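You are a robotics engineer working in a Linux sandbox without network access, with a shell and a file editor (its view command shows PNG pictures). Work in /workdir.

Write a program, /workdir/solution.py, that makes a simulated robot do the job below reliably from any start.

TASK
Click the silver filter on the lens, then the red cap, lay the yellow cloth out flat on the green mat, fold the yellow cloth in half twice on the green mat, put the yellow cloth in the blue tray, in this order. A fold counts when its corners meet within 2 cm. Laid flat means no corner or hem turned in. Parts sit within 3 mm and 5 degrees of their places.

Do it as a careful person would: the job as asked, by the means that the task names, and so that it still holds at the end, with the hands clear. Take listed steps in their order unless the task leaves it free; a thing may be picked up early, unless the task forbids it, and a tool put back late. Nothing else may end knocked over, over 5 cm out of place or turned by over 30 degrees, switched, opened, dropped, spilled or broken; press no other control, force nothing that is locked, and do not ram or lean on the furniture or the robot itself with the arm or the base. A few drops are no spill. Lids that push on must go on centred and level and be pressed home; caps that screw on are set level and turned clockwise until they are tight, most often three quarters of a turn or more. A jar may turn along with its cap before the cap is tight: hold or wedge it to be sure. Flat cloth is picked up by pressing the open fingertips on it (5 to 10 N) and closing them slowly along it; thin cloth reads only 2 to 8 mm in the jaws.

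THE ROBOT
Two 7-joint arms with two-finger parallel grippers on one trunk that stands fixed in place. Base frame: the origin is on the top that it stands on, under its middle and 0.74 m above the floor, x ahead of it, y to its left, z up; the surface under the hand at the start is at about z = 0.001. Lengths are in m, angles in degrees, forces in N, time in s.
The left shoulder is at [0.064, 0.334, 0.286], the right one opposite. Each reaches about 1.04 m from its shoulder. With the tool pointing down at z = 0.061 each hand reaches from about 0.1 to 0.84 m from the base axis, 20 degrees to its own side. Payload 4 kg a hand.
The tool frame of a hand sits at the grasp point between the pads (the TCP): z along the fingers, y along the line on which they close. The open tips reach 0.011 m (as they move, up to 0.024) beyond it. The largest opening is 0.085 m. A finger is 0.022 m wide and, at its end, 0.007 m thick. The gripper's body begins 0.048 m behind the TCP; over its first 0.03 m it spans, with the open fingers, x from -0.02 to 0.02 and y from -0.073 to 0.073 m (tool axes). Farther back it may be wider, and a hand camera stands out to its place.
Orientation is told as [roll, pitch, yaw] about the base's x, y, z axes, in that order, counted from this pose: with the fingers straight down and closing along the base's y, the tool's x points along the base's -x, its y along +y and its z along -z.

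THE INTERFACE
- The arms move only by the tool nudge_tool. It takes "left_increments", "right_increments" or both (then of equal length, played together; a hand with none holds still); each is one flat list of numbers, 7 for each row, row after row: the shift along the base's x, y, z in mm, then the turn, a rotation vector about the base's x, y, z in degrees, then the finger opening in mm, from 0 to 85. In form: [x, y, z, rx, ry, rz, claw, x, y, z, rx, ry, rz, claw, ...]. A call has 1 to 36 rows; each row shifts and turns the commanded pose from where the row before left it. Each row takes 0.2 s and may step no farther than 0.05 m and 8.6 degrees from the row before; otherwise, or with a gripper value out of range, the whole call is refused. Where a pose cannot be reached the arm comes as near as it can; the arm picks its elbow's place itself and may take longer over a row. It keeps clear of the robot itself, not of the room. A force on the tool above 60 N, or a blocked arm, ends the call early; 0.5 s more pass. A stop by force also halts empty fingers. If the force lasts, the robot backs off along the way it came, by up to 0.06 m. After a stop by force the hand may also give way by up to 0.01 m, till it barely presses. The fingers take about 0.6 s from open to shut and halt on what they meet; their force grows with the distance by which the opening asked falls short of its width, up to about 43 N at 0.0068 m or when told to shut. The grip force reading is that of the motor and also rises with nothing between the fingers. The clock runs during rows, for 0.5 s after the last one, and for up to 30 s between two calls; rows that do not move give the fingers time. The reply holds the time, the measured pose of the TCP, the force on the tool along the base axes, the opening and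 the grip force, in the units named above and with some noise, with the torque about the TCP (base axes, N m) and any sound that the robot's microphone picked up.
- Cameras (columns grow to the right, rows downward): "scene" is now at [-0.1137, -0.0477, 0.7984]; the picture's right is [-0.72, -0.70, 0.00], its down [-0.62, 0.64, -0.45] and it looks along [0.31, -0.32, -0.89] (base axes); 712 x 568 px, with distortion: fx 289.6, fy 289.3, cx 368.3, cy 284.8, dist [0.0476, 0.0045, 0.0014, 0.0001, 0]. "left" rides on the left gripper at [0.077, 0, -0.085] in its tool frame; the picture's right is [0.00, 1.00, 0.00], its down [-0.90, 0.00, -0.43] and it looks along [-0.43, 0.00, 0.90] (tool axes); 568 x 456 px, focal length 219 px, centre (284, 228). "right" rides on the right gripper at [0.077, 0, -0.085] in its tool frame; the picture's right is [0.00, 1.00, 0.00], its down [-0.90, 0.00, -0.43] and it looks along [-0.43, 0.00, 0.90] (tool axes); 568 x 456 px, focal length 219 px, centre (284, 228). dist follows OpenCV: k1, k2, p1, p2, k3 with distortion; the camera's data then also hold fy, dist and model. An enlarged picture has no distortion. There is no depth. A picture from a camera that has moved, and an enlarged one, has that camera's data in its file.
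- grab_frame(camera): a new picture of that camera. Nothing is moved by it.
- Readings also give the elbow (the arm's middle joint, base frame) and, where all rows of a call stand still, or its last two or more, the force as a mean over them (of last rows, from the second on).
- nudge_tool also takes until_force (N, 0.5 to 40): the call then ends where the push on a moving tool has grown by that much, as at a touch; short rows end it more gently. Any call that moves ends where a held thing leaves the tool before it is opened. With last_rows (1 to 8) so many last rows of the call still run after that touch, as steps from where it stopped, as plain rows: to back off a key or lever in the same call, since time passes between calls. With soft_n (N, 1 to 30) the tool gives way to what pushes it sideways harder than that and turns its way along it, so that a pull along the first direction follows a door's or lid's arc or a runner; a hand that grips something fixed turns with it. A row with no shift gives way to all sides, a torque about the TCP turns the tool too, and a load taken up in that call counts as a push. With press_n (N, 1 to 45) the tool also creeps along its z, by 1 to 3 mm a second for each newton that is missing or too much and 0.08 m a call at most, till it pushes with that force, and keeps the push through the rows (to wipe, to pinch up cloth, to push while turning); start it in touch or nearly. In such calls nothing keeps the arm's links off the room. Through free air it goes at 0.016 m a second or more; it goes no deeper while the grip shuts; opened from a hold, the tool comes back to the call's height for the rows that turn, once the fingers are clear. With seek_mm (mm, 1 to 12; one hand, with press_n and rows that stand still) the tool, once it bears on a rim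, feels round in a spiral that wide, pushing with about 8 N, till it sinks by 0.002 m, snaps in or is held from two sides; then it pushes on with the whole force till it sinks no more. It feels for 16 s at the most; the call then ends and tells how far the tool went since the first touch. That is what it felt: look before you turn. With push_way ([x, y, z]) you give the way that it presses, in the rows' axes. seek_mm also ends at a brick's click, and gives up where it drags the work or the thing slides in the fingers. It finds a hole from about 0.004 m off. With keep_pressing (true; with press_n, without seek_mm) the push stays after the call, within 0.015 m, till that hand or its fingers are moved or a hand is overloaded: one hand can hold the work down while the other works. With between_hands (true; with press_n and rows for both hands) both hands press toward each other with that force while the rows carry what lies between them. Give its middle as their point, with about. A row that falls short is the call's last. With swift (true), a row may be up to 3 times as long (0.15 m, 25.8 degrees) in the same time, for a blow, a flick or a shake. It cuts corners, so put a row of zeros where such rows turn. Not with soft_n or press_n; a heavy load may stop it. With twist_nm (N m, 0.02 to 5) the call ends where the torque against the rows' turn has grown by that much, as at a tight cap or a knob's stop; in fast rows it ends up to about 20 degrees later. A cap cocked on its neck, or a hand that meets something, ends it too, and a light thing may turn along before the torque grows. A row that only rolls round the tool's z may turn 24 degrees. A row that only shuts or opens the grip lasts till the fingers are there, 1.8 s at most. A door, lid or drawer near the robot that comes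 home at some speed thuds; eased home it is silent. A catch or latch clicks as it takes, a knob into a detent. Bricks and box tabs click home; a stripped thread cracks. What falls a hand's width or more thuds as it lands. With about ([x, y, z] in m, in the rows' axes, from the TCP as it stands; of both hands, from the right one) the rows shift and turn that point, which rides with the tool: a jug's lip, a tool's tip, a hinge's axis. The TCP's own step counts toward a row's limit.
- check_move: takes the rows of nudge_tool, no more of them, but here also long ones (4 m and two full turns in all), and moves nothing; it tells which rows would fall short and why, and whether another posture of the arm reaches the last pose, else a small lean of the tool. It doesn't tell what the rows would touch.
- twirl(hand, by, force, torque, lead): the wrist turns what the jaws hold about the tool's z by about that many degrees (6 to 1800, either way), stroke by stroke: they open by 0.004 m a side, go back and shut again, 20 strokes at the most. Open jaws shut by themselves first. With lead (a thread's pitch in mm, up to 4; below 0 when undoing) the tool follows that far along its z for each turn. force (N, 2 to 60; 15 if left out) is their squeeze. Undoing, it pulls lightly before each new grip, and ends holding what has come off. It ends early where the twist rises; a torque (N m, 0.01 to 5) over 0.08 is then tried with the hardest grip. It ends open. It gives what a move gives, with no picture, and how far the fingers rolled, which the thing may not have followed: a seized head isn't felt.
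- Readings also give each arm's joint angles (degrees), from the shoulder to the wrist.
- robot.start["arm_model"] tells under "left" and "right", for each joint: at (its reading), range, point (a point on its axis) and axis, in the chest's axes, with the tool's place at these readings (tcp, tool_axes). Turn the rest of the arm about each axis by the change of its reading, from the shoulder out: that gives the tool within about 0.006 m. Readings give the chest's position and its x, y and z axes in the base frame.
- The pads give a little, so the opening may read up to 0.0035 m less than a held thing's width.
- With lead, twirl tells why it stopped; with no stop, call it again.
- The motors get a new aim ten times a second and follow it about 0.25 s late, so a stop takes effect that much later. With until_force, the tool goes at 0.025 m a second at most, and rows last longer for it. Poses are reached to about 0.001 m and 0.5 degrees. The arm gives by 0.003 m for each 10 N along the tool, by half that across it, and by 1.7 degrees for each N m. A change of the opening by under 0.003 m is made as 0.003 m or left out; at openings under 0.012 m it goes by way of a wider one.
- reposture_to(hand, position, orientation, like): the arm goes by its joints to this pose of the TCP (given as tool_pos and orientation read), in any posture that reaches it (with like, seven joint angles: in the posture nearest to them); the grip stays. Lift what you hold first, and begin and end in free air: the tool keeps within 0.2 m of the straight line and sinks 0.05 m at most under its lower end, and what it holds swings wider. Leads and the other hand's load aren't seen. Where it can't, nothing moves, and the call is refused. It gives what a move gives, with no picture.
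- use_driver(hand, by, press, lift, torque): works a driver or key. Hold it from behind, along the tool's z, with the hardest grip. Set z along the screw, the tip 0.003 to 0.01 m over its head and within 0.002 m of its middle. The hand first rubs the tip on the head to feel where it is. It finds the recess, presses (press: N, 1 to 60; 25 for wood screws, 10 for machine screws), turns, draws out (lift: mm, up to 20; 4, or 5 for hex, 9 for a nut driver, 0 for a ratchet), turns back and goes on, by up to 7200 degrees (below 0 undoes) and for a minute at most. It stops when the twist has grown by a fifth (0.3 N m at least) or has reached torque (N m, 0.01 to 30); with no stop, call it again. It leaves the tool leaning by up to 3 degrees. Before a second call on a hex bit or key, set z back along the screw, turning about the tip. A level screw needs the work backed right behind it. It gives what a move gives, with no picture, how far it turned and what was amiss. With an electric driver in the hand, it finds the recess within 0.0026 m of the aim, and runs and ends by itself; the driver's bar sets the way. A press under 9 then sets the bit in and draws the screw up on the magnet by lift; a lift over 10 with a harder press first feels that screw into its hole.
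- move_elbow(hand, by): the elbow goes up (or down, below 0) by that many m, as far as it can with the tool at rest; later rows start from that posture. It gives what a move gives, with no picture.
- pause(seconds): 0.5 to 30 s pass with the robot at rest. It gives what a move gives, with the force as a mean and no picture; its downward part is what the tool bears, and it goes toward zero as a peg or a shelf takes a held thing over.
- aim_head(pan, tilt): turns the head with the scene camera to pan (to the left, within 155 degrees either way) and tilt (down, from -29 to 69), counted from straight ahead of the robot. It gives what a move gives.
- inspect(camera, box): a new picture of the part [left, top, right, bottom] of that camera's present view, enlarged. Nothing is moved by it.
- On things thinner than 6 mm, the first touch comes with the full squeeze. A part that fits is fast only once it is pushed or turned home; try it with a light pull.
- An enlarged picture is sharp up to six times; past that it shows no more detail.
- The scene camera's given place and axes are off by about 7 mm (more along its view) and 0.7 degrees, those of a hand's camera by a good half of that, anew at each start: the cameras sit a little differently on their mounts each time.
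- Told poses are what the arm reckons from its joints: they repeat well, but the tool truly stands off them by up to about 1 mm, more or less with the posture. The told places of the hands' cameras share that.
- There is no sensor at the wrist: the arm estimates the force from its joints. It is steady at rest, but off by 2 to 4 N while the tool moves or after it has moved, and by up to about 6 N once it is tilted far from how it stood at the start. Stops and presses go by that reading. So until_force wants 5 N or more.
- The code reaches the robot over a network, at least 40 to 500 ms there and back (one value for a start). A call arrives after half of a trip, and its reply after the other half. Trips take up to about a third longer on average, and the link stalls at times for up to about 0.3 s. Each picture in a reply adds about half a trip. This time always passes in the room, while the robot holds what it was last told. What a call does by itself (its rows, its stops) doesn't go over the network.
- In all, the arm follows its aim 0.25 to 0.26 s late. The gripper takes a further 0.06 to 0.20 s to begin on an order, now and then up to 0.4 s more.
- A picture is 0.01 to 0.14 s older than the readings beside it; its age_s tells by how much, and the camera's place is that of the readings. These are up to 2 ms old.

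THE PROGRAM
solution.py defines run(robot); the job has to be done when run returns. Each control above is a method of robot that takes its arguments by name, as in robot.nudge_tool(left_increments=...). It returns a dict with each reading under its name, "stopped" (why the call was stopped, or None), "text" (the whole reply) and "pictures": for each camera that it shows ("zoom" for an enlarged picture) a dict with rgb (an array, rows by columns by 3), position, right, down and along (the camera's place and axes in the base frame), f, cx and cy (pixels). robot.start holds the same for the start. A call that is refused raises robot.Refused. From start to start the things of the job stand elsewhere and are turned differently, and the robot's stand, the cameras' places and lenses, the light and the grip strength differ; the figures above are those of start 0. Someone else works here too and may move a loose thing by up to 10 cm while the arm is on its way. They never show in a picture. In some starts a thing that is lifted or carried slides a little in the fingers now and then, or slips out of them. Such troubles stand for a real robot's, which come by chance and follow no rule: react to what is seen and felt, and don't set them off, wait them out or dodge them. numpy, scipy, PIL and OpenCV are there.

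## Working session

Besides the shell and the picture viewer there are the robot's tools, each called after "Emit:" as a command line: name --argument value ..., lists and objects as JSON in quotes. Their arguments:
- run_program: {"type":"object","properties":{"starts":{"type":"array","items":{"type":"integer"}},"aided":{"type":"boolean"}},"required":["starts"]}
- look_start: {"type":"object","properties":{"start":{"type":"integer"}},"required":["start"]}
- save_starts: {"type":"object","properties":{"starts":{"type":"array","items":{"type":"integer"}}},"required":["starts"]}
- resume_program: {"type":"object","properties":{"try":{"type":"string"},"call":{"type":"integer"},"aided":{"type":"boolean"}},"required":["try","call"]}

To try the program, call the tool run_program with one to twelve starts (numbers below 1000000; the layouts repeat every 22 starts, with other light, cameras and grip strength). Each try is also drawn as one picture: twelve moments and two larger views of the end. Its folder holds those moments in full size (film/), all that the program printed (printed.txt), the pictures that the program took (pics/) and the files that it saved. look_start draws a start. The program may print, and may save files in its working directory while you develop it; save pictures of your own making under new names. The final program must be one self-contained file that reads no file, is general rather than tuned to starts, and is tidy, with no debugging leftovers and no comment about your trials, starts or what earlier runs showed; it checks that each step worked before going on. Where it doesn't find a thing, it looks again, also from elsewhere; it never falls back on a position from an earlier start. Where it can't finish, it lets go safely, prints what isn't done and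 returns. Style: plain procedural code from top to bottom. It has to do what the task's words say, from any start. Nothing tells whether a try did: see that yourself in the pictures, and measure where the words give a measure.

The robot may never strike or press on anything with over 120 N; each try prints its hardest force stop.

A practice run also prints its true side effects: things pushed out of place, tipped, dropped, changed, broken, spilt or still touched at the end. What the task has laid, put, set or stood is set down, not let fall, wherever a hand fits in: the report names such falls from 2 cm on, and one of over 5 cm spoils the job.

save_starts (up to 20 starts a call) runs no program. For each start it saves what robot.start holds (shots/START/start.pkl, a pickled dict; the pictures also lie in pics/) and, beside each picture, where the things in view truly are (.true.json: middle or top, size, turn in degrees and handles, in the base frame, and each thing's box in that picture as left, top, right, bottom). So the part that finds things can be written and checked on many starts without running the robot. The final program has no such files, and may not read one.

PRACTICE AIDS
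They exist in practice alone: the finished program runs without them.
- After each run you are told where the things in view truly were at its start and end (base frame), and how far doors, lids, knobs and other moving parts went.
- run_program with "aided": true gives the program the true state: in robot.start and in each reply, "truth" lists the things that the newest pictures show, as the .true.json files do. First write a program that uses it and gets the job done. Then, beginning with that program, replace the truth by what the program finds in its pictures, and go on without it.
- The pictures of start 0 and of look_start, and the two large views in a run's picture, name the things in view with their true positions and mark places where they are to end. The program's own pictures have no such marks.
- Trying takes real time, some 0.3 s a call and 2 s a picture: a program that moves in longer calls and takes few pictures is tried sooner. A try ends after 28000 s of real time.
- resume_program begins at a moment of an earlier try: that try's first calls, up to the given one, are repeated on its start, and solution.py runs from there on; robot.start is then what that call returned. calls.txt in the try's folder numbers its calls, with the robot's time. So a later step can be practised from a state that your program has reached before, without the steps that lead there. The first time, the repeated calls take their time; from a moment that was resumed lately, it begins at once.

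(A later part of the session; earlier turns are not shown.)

Emit:
run_program --starts '[0,1,2,4,6,8,11,12,15,17,20,21]' --aided true

```text
start 0: the program ran to its end; ended at 729 s after 285 calls; force stops 0; side effects: none; picture: runs/118_start0/film.png
truly, at the start (base frame, m): zoom lens middle [0.356, -0.072, 0.033], turned 12.0 degrees; silver filter middle [0.258, -0.094, 0.011], turned -125.0 degrees; red cap middle [0.036, -0.14, 0.008], turned 4.0 degrees; yellow cloth middle [0.236, -0.431, 0.012], its own corners [[0.076, -0.447, 0.014], [0.157, -0.63, 0.003], [0.346, -0.377, 0.003], [0.374, -0.277, 0.01]], 43% lying open; green mat top [0.228, -0.43, 0.002], turned 90.0 degrees; lens tray top [0.14, -0.83, 0.004], turned -93.0 degrees; dust blower middle [0.568, -0.37, 0.063], turned 90.0 degrees; white stock carton middle [0.558, -0.6, 0.038], turned -84.0 degrees; dusting brush middle [0.548, -0.481, 0.004], turned -65.0 degrees; white stock carton middle [0.57, -0.678, 0.038], turned -93.0 degrees; white stock carton middle [0.563, -0.24, 0.03], turned -86.0 degrees; white stock carton middle [0.558, -0.756, 0.038], turned -88.0 degrees
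truly, at the end (base frame, m): zoom lens middle [0.356, -0.072, 0.033], turned 12.0 degrees; silver filter middle [0.258, -0.094, 0.011], turned -125.0 degrees; red cap middle [0.036, -0.14, 0.008], turned 4.0 degrees; yellow cloth middle [0.127, -0.828, 0.01], its own corners [[0.213, -0.733, 0.007], [0.195, -0.731, 0.011], [0.212, -0.744, 0.014], [0.196, -0.752, 0.025]], 26% lying open; green mat top [0.228, -0.43, 0.002], turned 90.0 degrees; lens tray top [0.14, -0.83, 0.004], turned -93.0 degrees; wiring chart middle [0.517, 0.315, 0.133], turned -90.0 degrees; blue tray middle [0.14, -0.83, 0.014], turned -93.0 degrees; white stock carton middle [0.558, -0.756, 0.038], turned -88.0 degrees; white stock carton middle [0.57, -0.678, 0.038], turned -93.0 degrees; blue patch plug middle [0.138, 0.095, 0.008], turned -25.0 degrees; white stock carton middle [0.558, -0.6, 0.038], turned -84.0 degrees; green patch plug middle [0.103, 0.12, 0.008], turned -25.0 degrees

start 1: the program ran to its end; ended at 511 s after 172 calls; force stops 0; side effects: none; picture: runs/118_start1/film.png
truly, at the start (base frame, m): zoom lens middle [0.279, -0.128, 0.033], turned 11.0 degrees; silver filter middle [0.104, -0.129, 0.011], turned -93.0 degrees; red cap middle [0.191, -0.051, 0.007], turned -89.0 degrees; yellow cloth middle [0.192, -0.42, 0.012], its own corners [[0.036, -0.458, 0.015], [0.142, -0.629, 0.003], [0.293, -0.351, 0.003], [0.306, -0.248, 0.01]], 43% lying open; green mat top [0.228, -0.43, 0.002], turned 90.0 degrees; lens tray top [0.116, -0.829, 0.004], turned -92.0 degrees; white stock carton middle [0.563, -0.24, 0.03], turned -86.0 degrees; dust blower middle [0.568, -0.37, 0.063], turned 90.0 degrees; white stock carton middle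 [0.558, -0.6, 0.038], turned -84.0 degrees; dusting brush middle [0.549, -0.481, 0.004], turned -65.0 degrees; wiring chart middle [0.517, 0.315, 0.133], turned -90.0 degrees; white stock carton middle [0.57, -0.678, 0.038], turned -93.0 degrees
truly, at the end (base frame, m): zoom lens middle [0.279, -0.128, 0.033], turned 11.0 degrees; silver filter middle [0.104, -0.129, 0.011], turned -93.0 degrees; red cap middle [0.191, -0.051, 0.007], turned -89.0 degrees; yellow cloth middle [0.103, -0.827, 0.009], its own corners [[0.167, -0.713, 0.006], [0.173, -0.724, 0.005], [0.173, -0.739, 0.01], [0.166, -0.738, 0.01]], 26% lying open; green mat top [0.228, -0.43, 0.002], turned 90.0 degrees; lens tray top [0.116, -0.829, 0.004], turned -92.0 degrees; wiring chart middle [0.517, 0.315, 0.133], turned -90.0 degrees; blue tray middle [0.116, -0.829, 0.014], turned -92.0 degrees; white stock carton middle [0.558, -0.756, 0.038], turned -88.0 degrees; white stock carton middle [0.57, -0.678, 0.038], turned -93.0 degrees; blue patch plug middle [0.138, 0.095, 0.008], turned -25.0 degrees; white stock carton middle [0.558, -0.6, 0.038], turned -84.0 degrees; green patch plug middle [0.103, 0.12, 0.008], turned -25.0 degrees

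start 2: the program ran to its end; ended at 568 s after 204 calls; force stops 0; side effects: none; picture: runs/118_start2/film.png
truly, at the start (base frame, m): zoom lens middle [0.224, -0.127, 0.033], turned 80.0 degrees; silver filter middle [0.352, -0.07, 0.011], turned 91.0 degrees; red cap middle [0.133, -0.03, 0.007], turned -67.0 degrees; yellow cloth middle [0.205, -0.415, 0.012], its own corners [[0.057, -0.475, 0.016], [0.184, -0.629, 0.003], [0.297, -0.334, 0.003], [0.296, -0.23, 0.011]], 43% lying open; green mat top [0.228, -0.43, 0.002], turned 90.0 degrees; lens tray top [0.195, -0.834, 0.004], turned -86.0 degrees; white stock carton middle [0.558, -0.6, 0.038], turned -84.0 degrees; white stock carton middle [0.57, -0.678, 0.038], turned -93.0 degrees; white stock carton middle [0.558, -0.756, 0.038], turned -88.0 degrees; dusting brush middle [0.548, -0.481, 0.004], turned -65.0 degrees; white stock carton middle [0.57, -0.834, 0.038], turned -99.0 degrees; dust blower middle [0.568, -0.37, 0.063], turned 90.0 degrees; white stock carton middle [0.563, -0.24, 0.03], turned -86.0 degrees
truly, at the end (base frame, m): zoom lens middle [0.224, -0.127, 0.033], turned 80.0 degrees; silver filter middle [0.352, -0.07, 0.011], turned 91.0 degrees; red cap middle [0.133, -0.03, 0.007], turned -67.0 degrees; yellow cloth middle [0.185, -0.834, 0.009], its own corners [[0.261, -0.725, 0.011], [0.224, -0.721, 0.01], [0.245, -0.736, 0.008], [0.239, -0.739, 0.016]], 27% lying open; green mat top [0.228, -0.43, 0.002], turned 90.0 degrees; lens tray top [0.195, -0.834, 0.004], turned -86.0 degrees; wiring chart middle [0.517, 0.315, 0.133], turned -90.0 degrees; blue tray middle [0.195, -0.834, 0.014], turned -86.0 degrees; white stock carton middle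 [0.558, -0.756, 0.038], turned -88.0 degrees; white stock carton middle [0.57, -0.678, 0.038], turned -93.0 degrees; blue patch plug middle [0.138, 0.095, 0.008], turned -25.0 degrees; white stock carton middle [0.558, -0.6, 0.038], turned -84.0 degrees; green patch plug middle [0.103, 0.12, 0.008], turned -25.0 degrees

start 4: the program ran to its end; ended at 449 s after 159 calls; force stops 0; side effects: none; picture: runs/118_start4/film.png
truly, at the start (base frame, m): zoom lens middle [0.031, -0.12, 0.033], turned -42.0 degrees; silver filter middle [0.328, -0.086, 0.011], turned -64.0 degrees; red cap middle [0.101, -0.037, 0.007], turned -78.0 degrees; yellow cloth middle [0.281, -0.451, 0.012], its own corners [[0.162, -0.557, 0.015], [0.334, -0.659, 0.003], [0.341, -0.345, 0.003], [0.305, -0.246, 0.011]], 42% lying open; green mat top [0.228, -0.43, 0.002], turned 90.0 degrees; lens tray top [0.108, -0.834, 0.004], turned -89.0 degrees; white stock carton middle [0.558, -0.6, 0.038], turned -84.0 degrees; dust blower middle [0.568, -0.37, 0.063], turned 90.0 degrees; dusting brush middle [0.548, -0.481, 0.004], turned -65.0 degrees; white stock carton middle [0.57, -0.678, 0.038], turned -93.0 degrees; white stock carton middle [0.563, -0.24, 0.03], turned -86.0 degrees; white stock carton middle [0.558, -0.756, 0.038], turned -88.0 degrees; wiring chart middle [0.517, 0.315, 0.133], turned -90.0 degrees
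truly, at the end (base frame, m): zoom lens middle [0.031, -0.12, 0.033], turned -42.0 degrees; silver filter middle [0.328, -0.086, 0.011], turned -64.0 degrees; red cap middle [0.101, -0.037, 0.007], turned -78.0 degrees; yellow cloth middle [0.095, -0.837, 0.012], its own corners [[0.16, -0.731, 0.005], [0.169, -0.748, 0.007], [0.161, -0.739, 0.008], [0.164, -0.744, 0.009]], 24% lying open; green mat top [0.228, -0.43, 0.002], turned 90.0 degrees; lens tray top [0.108, -0.834, 0.004], turned -89.0 degrees; wiring chart middle [0.517, 0.315, 0.133], turned -90.0 degrees; blue tray middle [0.108, -0.834, 0.014], turned -89.0 degrees; white stock carton middle [0.558, -0.756, 0.038], turned -88.0 degrees; white stock carton middle [0.57, -0.678, 0.038], turned -93.0 degrees; blue patch plug middle [0.138, 0.095, 0.008], turned -25.0 degrees; white stock carton middle [0.558, -0.6, 0.038], turned -84.0 degrees; green patch plug middle [0.103, 0.12, 0.008], turned -25.0 degrees

start 6: the program ran to its end; ended at 725 s after 266 calls; force stops 0; side effects: none; picture: runs/118_start6/film.png
truly, at the start (base frame, m): zoom lens middle [0.15, -0.025, 0.033], turned -154.0 degrees; silver filter middle [0.165, -0.125, 0.011], turned -53.0 degrees; red cap middle [0.01, -0.111, 0.007], turned 166.0 degrees; yellow cloth middle [0.193, -0.4, 0.012], its own corners [[0.049, -0.47, 0.015], [0.188, -0.614, 0.003], [0.277, -0.311, 0.003], [0.269, -0.208, 0.011]], 43% lying open; green mat top [0.228, -0.43, 0.002], turned 90.0 degrees; lens tray top [0.104, -0.839, 0.004], turned -91.0 degrees; white stock carton middle [0.558, -0.6, 0.038], turned -84.0 degrees; dusting brush middle [0.549, -0.481, 0.004], turned -65.0 degrees; white stock carton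 middle [0.57, -0.678, 0.038], turned -93.0 degrees; dust blower middle [0.568, -0.37, 0.063], turned 90.0 degrees; white stock carton middle [0.558, -0.756, 0.038], turned -88.0 degrees; white stock carton middle [0.563, -0.24, 0.03], turned -86.0 degrees; white stock carton middle [0.57, -0.834, 0.038], turned -99.0 degrees
truly, at the end (base frame, m): zoom lens middle [0.15, -0.025, 0.033], turned -154.0 degrees; silver filter middle [0.165, -0.125, 0.011], turned -53.0 degrees; red cap middle [0.01, -0.111, 0.007], turned 166.0 degrees; yellow cloth middle [0.288, -0.366, 0.004], its own corners [[0.463, -0.557, 0.012], [0.123, -0.538, 0.017], [0.127, -0.189, 0.018], [0.46, -0.206, 0.015]], 99% lying open; green mat top [0.228, -0.43, 0.002], turned 90.0 degrees; lens tray top [0.104, -0.839, 0.004], turned -91.0 degrees; wiring chart middle [0.517, 0.315, 0.133], turned -90.0 degrees; dust blower middle [0.568, -0.37, 0.063], turned 90.0 degrees; dusting brush middle [0.549, -0.481, 0.004], turned -65.0 degrees; white stock carton middle [0.558, -0.6, 0.038], turned -84.0 degrees; white stock carton middle [0.563, -0.24, 0.03], turned -86.0 degrees; blue patch plug middle [0.138, 0.095, 0.008], turned -25.0 degrees; green patch plug middle [0.103, 0.12, 0.008], turned -25.0 degrees

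start 8: the program ran to its end; ended at 473 s after 183 calls; force stops 0; side effects: none; picture: runs/118_start8/film.png
truly, at the start (base frame, m): zoom lens middle [0.32, -0.108, 0.033], turned 14.0 degrees; silver filter middle [0.175, -0.077, 0.011], turned -94.0 degrees; red cap middle [0.033, -0.103, 0.007], turned -178.0 degrees; yellow cloth middle [0.241, -0.431, 0.012], its own corners [[0.087, -0.478, 0.015], [0.202, -0.643, 0.003], [0.339, -0.359, 0.003], [0.346, -0.254, 0.01]], 43% lying open; green mat top [0.228, -0.43, 0.002], turned 90.0 degrees; lens tray top [0.244, -0.833, 0.004], turned -88.0 degrees; dust blower middle [0.568, -0.37, 0.063], turned 90.0 degrees; dusting brush middle [0.549, -0.481, 0.004], turned -65.0 degrees; white stock carton middle [0.558, -0.6, 0.038], turned -84.0 degrees; white stock carton middle [0.563, -0.24, 0.03], turned -86.0 degrees; white stock carton middle [0.57, -0.678, 0.038], turned -93.0 degrees
truly, at the end (base frame, m): zoom lens middle [0.32, -0.108, 0.033], turned 14.0 degrees; silver filter middle [0.175, -0.077, 0.011], turned -94.0 degrees; red cap middle [0.033, -0.103, 0.007], turned -178.0 degrees; yellow cloth middle [0.22, -0.843, 0.012], its own corners [[0.279, -0.722, 0.009], [0.314, -0.745, 0.012], [0.3, -0.757, 0.014], [0.239, -0.864, 0.008]], 27% lying open; green mat top [0.228, -0.43, 0.002], turned 90.0 degrees; lens tray top [0.244, -0.833, 0.004], turned -88.0 degrees; wiring chart middle [0.517, 0.315, 0.133], turned -90.0 degrees; blue tray middle [0.244, -0.833, 0.014], turned -88.0 degrees; white stock carton middle [0.558, -0.756, 0.038], turned -88.0 degrees; white stock carton middle [0.57, -0.678, 0.038], turned -93.0 degrees; blue patch plug middle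 [0.138, 0.095, 0.008], turned -25.0 degrees; white stock carton middle [0.558, -0.6, 0.038], turned -84.0 degrees; green patch plug middle [0.103, 0.12, 0.008], turned -25.0 degrees

start 11: the program ran to its end; ended at 406 s after 150 calls; force stops 0; side effects: none; picture: runs/118_start11/film.png
truly, at the start (base frame, m): zoom lens middle [0.29, -0.135, 0.033], turned 160.0 degrees; silver filter middle [0.143, -0.12, 0.011], turned -12.0 degrees; red cap middle [0.167, 0.017, 0.007], turned 60.0 degrees; yellow cloth middle [0.202, -0.45, 0.012], its own corners [[0.063, -0.529, 0.015], [0.211, -0.664, 0.003], [0.282, -0.356, 0.003], [0.266, -0.253, 0.011]], 43% lying open; green mat top [0.228, -0.43, 0.002], turned 90.0 degrees; lens tray top [0.16, -0.837, 0.004], turned -90.0 degrees; white stock carton middle [0.558, -0.6, 0.038], turned -84.0 degrees; white stock carton middle [0.57, -0.678, 0.038], turned -93.0 degrees; dusting brush middle [0.548, -0.481, 0.004], turned -65.0 degrees; dust blower middle [0.568, -0.37, 0.063], turned 90.0 degrees; white stock carton middle [0.558, -0.756, 0.038], turned -88.0 degrees; white stock carton middle [0.563, -0.24, 0.03], turned -86.0 degrees; white stock carton middle [0.57, -0.834, 0.038], turned -99.0 degrees
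truly, at the end (base frame, m): zoom lens middle [0.29, -0.135, 0.033], turned 160.0 degrees; silver filter middle [0.143, -0.12, 0.011], turned -12.0 degrees; red cap middle [0.167, 0.017, 0.007], turned 60.0 degrees; yellow cloth middle [0.153, -0.843, 0.01], its own corners [[0.221, -0.737, 0.005], [0.233, -0.753, 0.007], [0.221, -0.75, 0.01], [0.224, -0.749, 0.008]], 27% lying open; green mat top [0.228, -0.43, 0.002], turned 90.0 degrees; lens tray top [0.16, -0.837, 0.004], turned -90.0 degrees; wiring chart middle [0.517, 0.315, 0.133], turned -90.0 degrees; blue tray middle [0.16, -0.837, 0.014], turned -90.0 degrees; white stock carton middle [0.558, -0.756, 0.038], turned -88.0 degrees; white stock carton middle [0.57, -0.678, 0.038], turned -93.0 degrees; blue patch plug middle [0.138, 0.095, 0.008], turned -25.0 degrees; white stock carton middle [0.558, -0.6, 0.038], turned -84.0 degrees; green patch plug middle [0.103, 0.12, 0.008], turned -25.0 degrees

start 12: the program ran to its end; ended at 456 s after 178 calls; force stops 0; side effects: none; picture: runs/118_start12/film.png
truly, at the start (base frame, m): zoom lens middle [0.211, -0.022, 0.033], turned 90.0 degrees; silver filter middle [0.109, 0.015, 0.011], turned 164.0 degrees; red cap middle [0.03, -0.094, 0.008], turned -167.0 degrees; yellow cloth middle [0.247, -0.365, 0.012], its own corners [[0.101, -0.431, 0.015], [0.237, -0.579, 0.003], [0.334, -0.279, 0.003], [0.328, -0.175, 0.011]], 43% lying open; green mat top [0.228, -0.38, 0.002], turned 90.0 degrees; lens tray top [0.116, -0.776, 0.004], turned -92.0 degrees; white stock carton middle [0.558, -0.55, 0.038], turned -84.0 degrees; white stock carton middle [0.57, -0.628, 0.038], turned -93.0 degrees; white stock carton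 middle [0.558, -0.706, 0.038], turned -88.0 degrees; white stock carton middle [0.563, -0.19, 0.03], turned -86.0 degrees; dusting brush middle [0.548, -0.431, 0.004], turned -65.0 degrees; dust blower middle [0.568, -0.32, 0.063], turned 90.0 degrees; white stock carton middle [0.57, -0.784, 0.038], turned -99.0 degrees
truly, at the end (base frame, m): zoom lens middle [0.211, -0.022, 0.033], turned 90.0 degrees; silver filter middle [0.109, 0.015, 0.011], turned 164.0 degrees; red cap middle [0.03, -0.094, 0.008], turned -167.0 degrees; yellow cloth middle [0.106, -0.778, 0.009], its own corners [[0.188, -0.683, 0.008], [0.204, -0.701, 0.013], [0.185, -0.689, 0.013], [0.177, -0.69, 0.009]], 27% lying open; green mat top [0.228, -0.38, 0.002], turned 90.0 degrees; lens tray top [0.116, -0.776, 0.004], turned -92.0 degrees; wiring chart middle [0.517, 0.365, 0.133], turned -90.0 degrees; blue tray middle [0.116, -0.776, 0.014], turned -92.0 degrees; blue patch plug middle [0.138, 0.145, 0.008], turned -25.0 degrees; green patch plug middle [0.103, 0.17, 0.008], turned -25.0 degrees; white stock carton middle [0.558, -0.706, 0.038], turned -88.0 degrees; white stock carton middle [0.57, -0.628, 0.038], turned -93.0 degrees; white stock carton middle [0.558, -0.55, 0.038], turned -84.0 degrees

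start 15: the program ran to its end; ended at 415 s after 151 calls; force stops 0; side effects: none; picture: runs/118_start15/film.png
truly, at the start (base frame, m): zoom lens middle [0.247, -0.045, 0.034], turned 142.0 degrees; silver filter middle [0.051, 0.086, 0.011], turned 100.0 degrees; red cap middle [0.146, 0.046, 0.007], turned -160.0 degrees; yellow cloth middle [0.268, -0.36, 0.012], its own corners [[0.114, -0.404, 0.015], [0.227, -0.571, 0.003], [0.367, -0.287, 0.003], [0.376, -0.183, 0.011]], 43% lying open; green mat top [0.228, -0.33, 0.002], turned 90.0 degrees; lens tray top [0.156, -0.736, 0.004], turned -89.0 degrees; white stock carton middle [0.558, -0.5, 0.038], turned -84.0 degrees; white stock carton middle [0.57, -0.578, 0.038], turned -93.0 degrees; white stock carton middle [0.563, -0.14, 0.03], turned -86.0 degrees; white stock carton middle [0.558, -0.656, 0.038], turned -88.0 degrees; dust blower middle [0.568, -0.27, 0.063], turned 90.0 degrees; dusting brush middle [0.548, -0.381, 0.004], turned -65.0 degrees; white stock carton middle [0.57, -0.734, 0.038], turned -99.0 degrees
truly, at the end (base frame, m): zoom lens middle [0.247, -0.045, 0.034], turned 142.0 degrees; silver filter middle [0.051, 0.086, 0.011], turned 100.0 degrees; red cap middle [0.146, 0.046, 0.007], turned -160.0 degrees; yellow cloth middle [0.146, -0.732, 0.009], its own corners [[0.203, -0.626, 0.011], [0.206, -0.633, 0.005], [0.206, -0.631, 0.016], [0.196, -0.63, 0.017]], 27% lying open; green mat top [0.228, -0.33, 0.002], turned 90.0 degrees; lens tray top [0.156, -0.736, 0.004], turned -89.0 degrees; blue tray middle [0.156, -0.736, 0.014], turned -89.0 degrees; wiring chart middle [0.517, 0.415, 0.133], turned -90.0 degrees; blue patch plug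 middle [0.138, 0.195, 0.008], turned -25.0 degrees; green patch plug middle [0.103, 0.22, 0.008], turned -25.0 degrees; white stock carton middle [0.558, -0.656, 0.038], turned -88.0 degrees; white stock carton middle [0.57, -0.578, 0.038], turned -93.0 degrees; white stock carton middle [0.558, -0.5, 0.038], turned -84.0 degrees; yellow patch plug middle [0.068, 0.175, 0.008], turned -25.0 degrees

start 17: the program ran to its end; ended at 510 s after 170 calls; force stops 0; side effects: none; picture: runs/118_start17/film.png
truly, at the start (base frame, m): zoom lens middle [0.316, -0.112, 0.033], turned -94.0 degrees; silver filter middle [0.22, -0.07, 0.011], turned 57.0 degrees; red cap middle [0.136, -0.069, 0.007], turned -68.0 degrees; yellow cloth middle [0.259, -0.412, 0.012], its own corners [[0.101, -0.443, 0.015], [0.199, -0.618, 0.003], [0.364, -0.349, 0.003], [0.383, -0.247, 0.011]], 43% lying open; green mat top [0.228, -0.43, 0.002], turned 90.0 degrees; lens tray top [0.256, -0.835, 0.004], turned -85.0 degrees; white stock carton middle [0.558, -0.6, 0.038], turned -84.0 degrees; white stock carton middle [0.57, -0.678, 0.038], turned -93.0 degrees; white stock carton middle [0.558, -0.756, 0.038], turned -88.0 degrees; dusting brush middle [0.548, -0.481, 0.004], turned -65.0 degrees; white stock carton middle [0.57, -0.834, 0.038], turned -99.0 degrees; dust blower middle [0.568, -0.37, 0.063], turned 90.0 degrees; blue tray middle [0.256, -0.835, 0.014], turned -85.0 degrees; white stock carton middle [0.563, -0.24, 0.03], turned -86.0 degrees; wiring chart middle [0.517, 0.315, 0.133], turned -90.0 degrees
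truly, at the end (base frame, m): zoom lens middle [0.316, -0.112, 0.033], turned -94.0 degrees; silver filter middle [0.22, -0.07, 0.011], turned 57.0 degrees; red cap middle [0.136, -0.069, 0.007], turned -68.0 degrees; yellow cloth middle [0.239, -0.834, 0.009], its own corners [[0.298, -0.727, 0.01], [0.302, -0.738, 0.008], [0.298, -0.731, 0.012], [0.289, -0.726, 0.012]], 27% lying open; green mat top [0.228, -0.43, 0.002], turned 90.0 degrees; lens tray top [0.256, -0.835, 0.004], turned -85.0 degrees; wiring chart middle [0.517, 0.315, 0.133], turned -90.0 degrees; blue tray middle [0.256, -0.835, 0.014], turned -85.0 degrees; white stock carton middle [0.558, -0.756, 0.038], turned -88.0 degrees; white stock carton middle [0.57, -0.678, 0.038], turned -93.0 degrees; white stock carton middle [0.558, -0.6, 0.038], turned -84.0 degrees; blue patch plug middle [0.138, 0.095, 0.008], turned -25.0 degrees; white stock carton middle [0.57, -0.834, 0.038], turned -99.0 degrees; green patch plug middle [0.103, 0.12, 0.008], turned -25.0 degrees

start 20: the program ran to its end; ended at 476 s after 183 calls; force stops 0; side effects: none; picture: runs/118_start20/film.png
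truly, at the start (base frame, m): zoom lens middle [0.355, -0.1, 0.033], turned 31.0 degrees; silver filter middle [0.073, -0.121, 0.011], turned 48.0 degrees; red cap middle [0.182, -0.106, 0.007], turned -47.0 degrees; yellow cloth middle [0.263, -0.455, 0.012], its own corners [[0.104, -0.477, 0.015], [0.191, -0.657, 0.003], [0.371, -0.398, 0.003], [0.395, -0.296, 0.009]], 43% lying open; green mat top [0.228, -0.43, 0.002], turned 90.0 degrees; lens tray top [0.13, -0.835, 0.004], turned -88.0 degrees; white stock carton middle [0.558, -0.6, 0.038], turned -84.0 degrees; dusting brush middle [0.549, -0.481, 0.004], turned -65.0 degrees; white stock carton middle [0.57, -0.678, 0.038], turned -93.0 degrees; dust blower middle [0.568, -0.37, 0.063], turned 90.0 degrees; white stock carton middle [0.558, -0.756, 0.038], turned -88.0 degrees; white stock carton middle [0.563, -0.24, 0.03], turned -86.0 degrees; white stock carton middle [0.57, -0.834, 0.038], turned -99.0 degrees
truly, at the end (base frame, m): zoom lens middle [0.355, -0.1, 0.033], turned 31.0 degrees; silver filter middle [0.073, -0.121, 0.011], turned 48.0 degrees; red cap middle [0.182, -0.106, 0.007], turned -47.0 degrees; yellow cloth middle [0.118, -0.835, 0.01], its own corners [[0.177, -0.73, 0.005], [0.193, -0.745, 0.011], [0.178, -0.729, 0.006], [0.182, -0.758, 0.008]], 27% lying open; green mat top [0.228, -0.43, 0.002], turned 90.0 degrees; lens tray top [0.13, -0.835, 0.004], turned -88.0 degrees; wiring chart middle [0.517, 0.315, 0.133], turned -90.0 degrees; blue tray middle [0.13, -0.835, 0.014], turned -88.0 degrees; white stock carton middle [0.558, -0.756, 0.038], turned -88.0 degrees; blue patch plug middle [0.138, 0.095, 0.008], turned -25.0 degrees; white stock carton middle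 [0.57, -0.678, 0.038], turned -93.0 degrees; white stock carton middle [0.558, -0.6, 0.038], turned -84.0 degrees; green patch plug middle [0.103, 0.12, 0.008], turned -25.0 degrees

start 21: the program ran to its end; ended at 563 s after 201 calls; force stops 0; side effects: none; picture: runs/118_start21/film.png
truly, at the start (base frame, m): zoom lens middle [0.221, -0.414, 0.033], turned -91.0 degrees; silver filter middle [0.351, -0.466, 0.011], turned 24.0 degrees; red cap middle [0.262, -0.517, 0.007], turned 67.0 degrees; yellow cloth middle [0.142, -0.064, 0.012], its own corners [[0.24, 0.064, 0.015], [0.051, 0.131, 0.003], [0.105, -0.181, 0.003], [0.16, -0.269, 0.011]], 43% lying open; green mat top [0.172, -0.07, 0.002], turned -90.0 degrees; lens tray top [0.306, 0.344, 0.004], turned 88.0 degrees; red patch plug middle [0.402, -0.585, 0.008], turned 155.0 degrees; white patch plug middle [0.367, -0.63, 0.008], turned 155.0 degrees; yellow patch plug middle [0.332, -0.575, 0.008], turned 155.0 degrees; green patch plug middle [0.297, -0.62, 0.008], turned 155.0 degrees; blue patch plug middle [0.262, -0.595, 0.008], turned 155.0 degrees
truly, at the end (base frame, m): zoom lens middle [0.221, -0.414, 0.033], turned -91.0 degrees; silver filter middle [0.351, -0.466, 0.011], turned 24.0 degrees; red cap middle [0.262, -0.517, 0.007], turned 67.0 degrees; yellow cloth middle [0.309, 0.338, 0.009], its own corners [[0.218, 0.257, 0.005], [0.24, 0.228, 0.012], [0.246, 0.236, 0.012], [0.244, 0.26, 0.015]], 28% lying open; green mat top [0.172, -0.07, 0.002], turned -90.0 degrees; lens tray top [0.312, 0.34, 0.004], turned 87.0 degrees; blue tray middle [0.312, 0.34, 0.014], turned 87.0 degrees; yellow patch plug middle [0.332, -0.575, 0.008], turned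 155.0 degrees; red patch plug middle [0.402, -0.585, 0.008], turned 155.0 degrees; blue patch plug middle [0.262, -0.595, 0.008], turned 155.0 degrees; white patch plug middle [0.367, -0.63, 0.008], turned 155.0 degrees; green patch plug middle [0.297, -0.62, 0.008], turned 155.0 degrees
```

```bash
cd /workdir; python3 dev/lg.py 118 | cut -c1-260; python3 dev/fs.py 118 2; python3 dev/fs.py 118 1
```

```text
0| {T} #24:0.44 Dhhmrmr #57:1.03 Dhh r1 l99 r1 l0 r1 l0 r2 l0 #107:0.51<10/15> Dhh #131:0.41 Dhh #156:0.92 L #180:1.02 Dhh r2 l2 #210:0.53<21/21> F r0 l22=18 r0 l24=21 r0 l24=22 r0 l26=23 #268:0.26<18/19> {rejected} I {1 lies_in_tray True} end<25/31>
1| {F} #24:0.43 Dff #50:0.98 L #74:1.01 Dhh r28 l0 r27 l0 r29 l1 r29 l0 #124:0.51<6/7> F r1 l2=32 #155:0.26<27/28> I {1 lies_in_tray True} end<26/26>
2| {T} #24:0.44 Dhh #49:1.01 L #74:1.00 Dhh #98:1.03 Dhh r0 l2 #128:0.52<11/16> F r1 l27=26 r1 l28=27 r2 l30=28 r2 l31=29 #186:0.26<31/32> I er8>6 {1 lies_in_tray True} end<37/37>
4| {F} #24:0.42 Dffmrmr #57:0.88 L #82:1.00 Dhh r1 l1 #111:0.50<3/4> F r0 l1=18 #142:0.25<18/18> {rejected} I !{12 (right ): held thing left tool} {1 lies_in_tray True} end<19/19>
6| {T} #24:0.42 Dhhmrmr !{3 (right ): held thing left tool} {TROUBLE 118 the cloth has slipped from the fingers } #50:0.42 Dhh #79:0.82 L #105:1.01 Dhh #129:1.02 Dhhmr r1 l2 #166:0.46<14/20> Dhh #191:0.44 Dhh #216:1.01 L #241:1.01 Dhh :1.03 {LIMIT} end<>
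8| {T} #24:0.43 Dhh #53:1.00 L #79:1.01 Dhh r1 l2 #108:0.51<9/9> F r0 l15=17 r0 l19=22 r0 l41=27 r0 l30=31 #166:0.26<142/142> I {1 lies_in_tray True} end<147/147>
11| {F} #24:0.42 Dff #49:1.00 L #73:1.00 Dhh r2 l1 #102:0.50<5/6> F r0 l2=18 #133:0.26<18/18> I {1 lies_in_tray True} end<20/20>
12| {F} #24:0.43 Dff #49:0.96 L #74:0.98 Dhh r2 l1 #103:0.51<7/7> F r0 l16=14 r3 l17=16 r0 l20=17 r0 l19=19 #161:0.26<24/24> I {1 lies_in_tray True} end<29/29>
15| {T} #24:0.43 Dhh #49:1.02 Dhh r99 l1 r0 l1 #85:0.51<11/11> F r49 l1=9 r49 l1=8 r1 l1=8 #134:0.27<13/17> I {1 lies_in_tray True} end<10/15>
17| {T} #24:0.43 Dhh #53:0.98 L #78:0.99 Dhh r99 l2 r99 l2 r0 l1 #121:0.51<5/5> F r1 l2=8 #152:0.27<20/20> I er9>6 {1 lies_in_tray True} end<17/18>
20| {F} #24:0.43 Dff #53:0.94 L #79:0.99 Dhh r2 l1 #108:0.51<8/8> F r0 l14=13 r0 l20=16 r0 l18=17 r0 l19=17 #166:0.26<28/28> {rejected} I {1 lies_in_tray True} end<29/29>
21| {T} #25:0.45 Dhh #52:0.99 L er11>8 el9>4 #82:0.98 Dhh r0 l1 r0 l2 #121:0.51<15/16> F r0 l14=17 r1 l25=29 r1 l28=32 r1 l29=32 #181:0.28<34/34> {rejected} I {1 lies_in_tray True} end<36/37>
0  hand -30,29 [41,31]tries4 | l -2,1,6 7,18,15 -28,9,28 -28,14,28 | s -2,1,4 7,16,7 -6,4,13 -10,15,11 
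1  hand -29,26 [31,75]tries1 | l 2,0,3 -25,11,3 -14,1,22 -25,3,11 | s 5,0,3 -18,10,3 5,-2,8 6,6,10 
2  hand -31,31 [41,36]tries4 | l -2,-4,10 13,21,8 -29,3,16 -30,10,27 | s -1,-4,9 14,23,6 -2,4,8 -3,6,12 
4  hand -29,23 [77,35]tries1 | l 2,0,3 -14,-4,5 -27,-6,25 -25,0,13 | s 2,-1,3 -15,-4,4 0,-6,4 -6,-1,6 
8  hand -30,26 [38,63]tries4 | l 18,22,7 -1,-1,9 -24,11,50 -106,89,6 | s 20,23,7 -1,-2,8 7,5,9 -106,88,6 
11 hand -30,25 [41,41]tries1 | l 0,-1,3 -17,-3,5 -25,-1,27 -26,3,13 | s 0,-1,3 -17,-3,4 -5,-2,6 -7,-2,5 
12 hand -31,24 [24,36]tries4 | l -2,-1,8 -18,-10,9 -17,1,25 -30,9,15 | s -1,-1,3 -19,-11,5 -1,-8,6 -3,5,5 
15 hand -29,26 [80,36]tries3 | l -1,-1,7 -8,2,3 -24,8,57 -27,13,32 | s 0,-2,6 -8,2,3 4,-2,8 3,9,13 
17 hand -30,25 [52,32]tries1 | l -1,-2,12 -9,-1,6 -24,-2,34 -27,11,27 | s 0,-4,3 -9,-2,4 3,-2,8 7,7,7 
20 hand -30,24 [35,31]tries4 | l 0,-2,8 -17,-11,4 -28,3,42 -30,1,21 | s 0,-2,3 -17,-11,5 3,-3,3 -25,0,7 
21 hand -29,31 [45,25]tries4 | l 13,26,4 -3,-3,11 -29,10,41 -28,34,27 | s 13,25,4 -2,-5,3 2,0,5 -3,27,9 
0  hand -24,32 [27,17]tries4 | l -5,0,9 -18,9,18 | s -5,0,9 -8,10,6 
0  hand -23,31 [20,24]tries1 | l -31,1,20 -1,0,3 | s 8,0,10 0,-1,3 
1  hand -24,22 [20,27]tries4 | l 0,-5,4 -24,0,14 | s 0,-5,3 -6,-8,5 
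2  hand -24,32 [24,24]tries1 | l -9,20,18 4,1,3 | s 9,10,3 6,0,3 
4  hand -24,26 [29,26]tries1 | l 0,-2,5 -17,1,19 | s 0,-2,5 -3,0,7 
6  hand -24,25 [20,29]tries1 | l -23,3,30 -11,-3,3 | s -3,3,17 -18,0,3 
8  hand -24,25 [32,24]tries1 | l 0,1,3 -23,5,18 | s 0,0,3 6,6,3 
11 hand -24,24 [27,27]tries1 | l -5,-2,9 -21,1,18 | s -4,-2,3 -7,0,5 
12 hand -23,22 [24,24]tries1 | l -5,-1,12 -17,-1,19 | s -5,-5,3 -3,0,6 
15 hand -24,22 [24,24]tries2 | l 0,-1,3 -16,-3,18 | s 0,-2,3 -10,-4,6 
17 hand -24,23 [24,24]tries3 | l -6,4,3 -22,0,19 | s 7,-2,3 3,0,6 
20 hand -24,24 [23,23]tries1 | l -5,-4,7 -21,1,19 | s -5,-4,4 -5,0,6 
21 hand -23,24 [25,27]tries2 | l -16,-1,17 -13,2,21 | s 14,2,13 0,-6,17 
```

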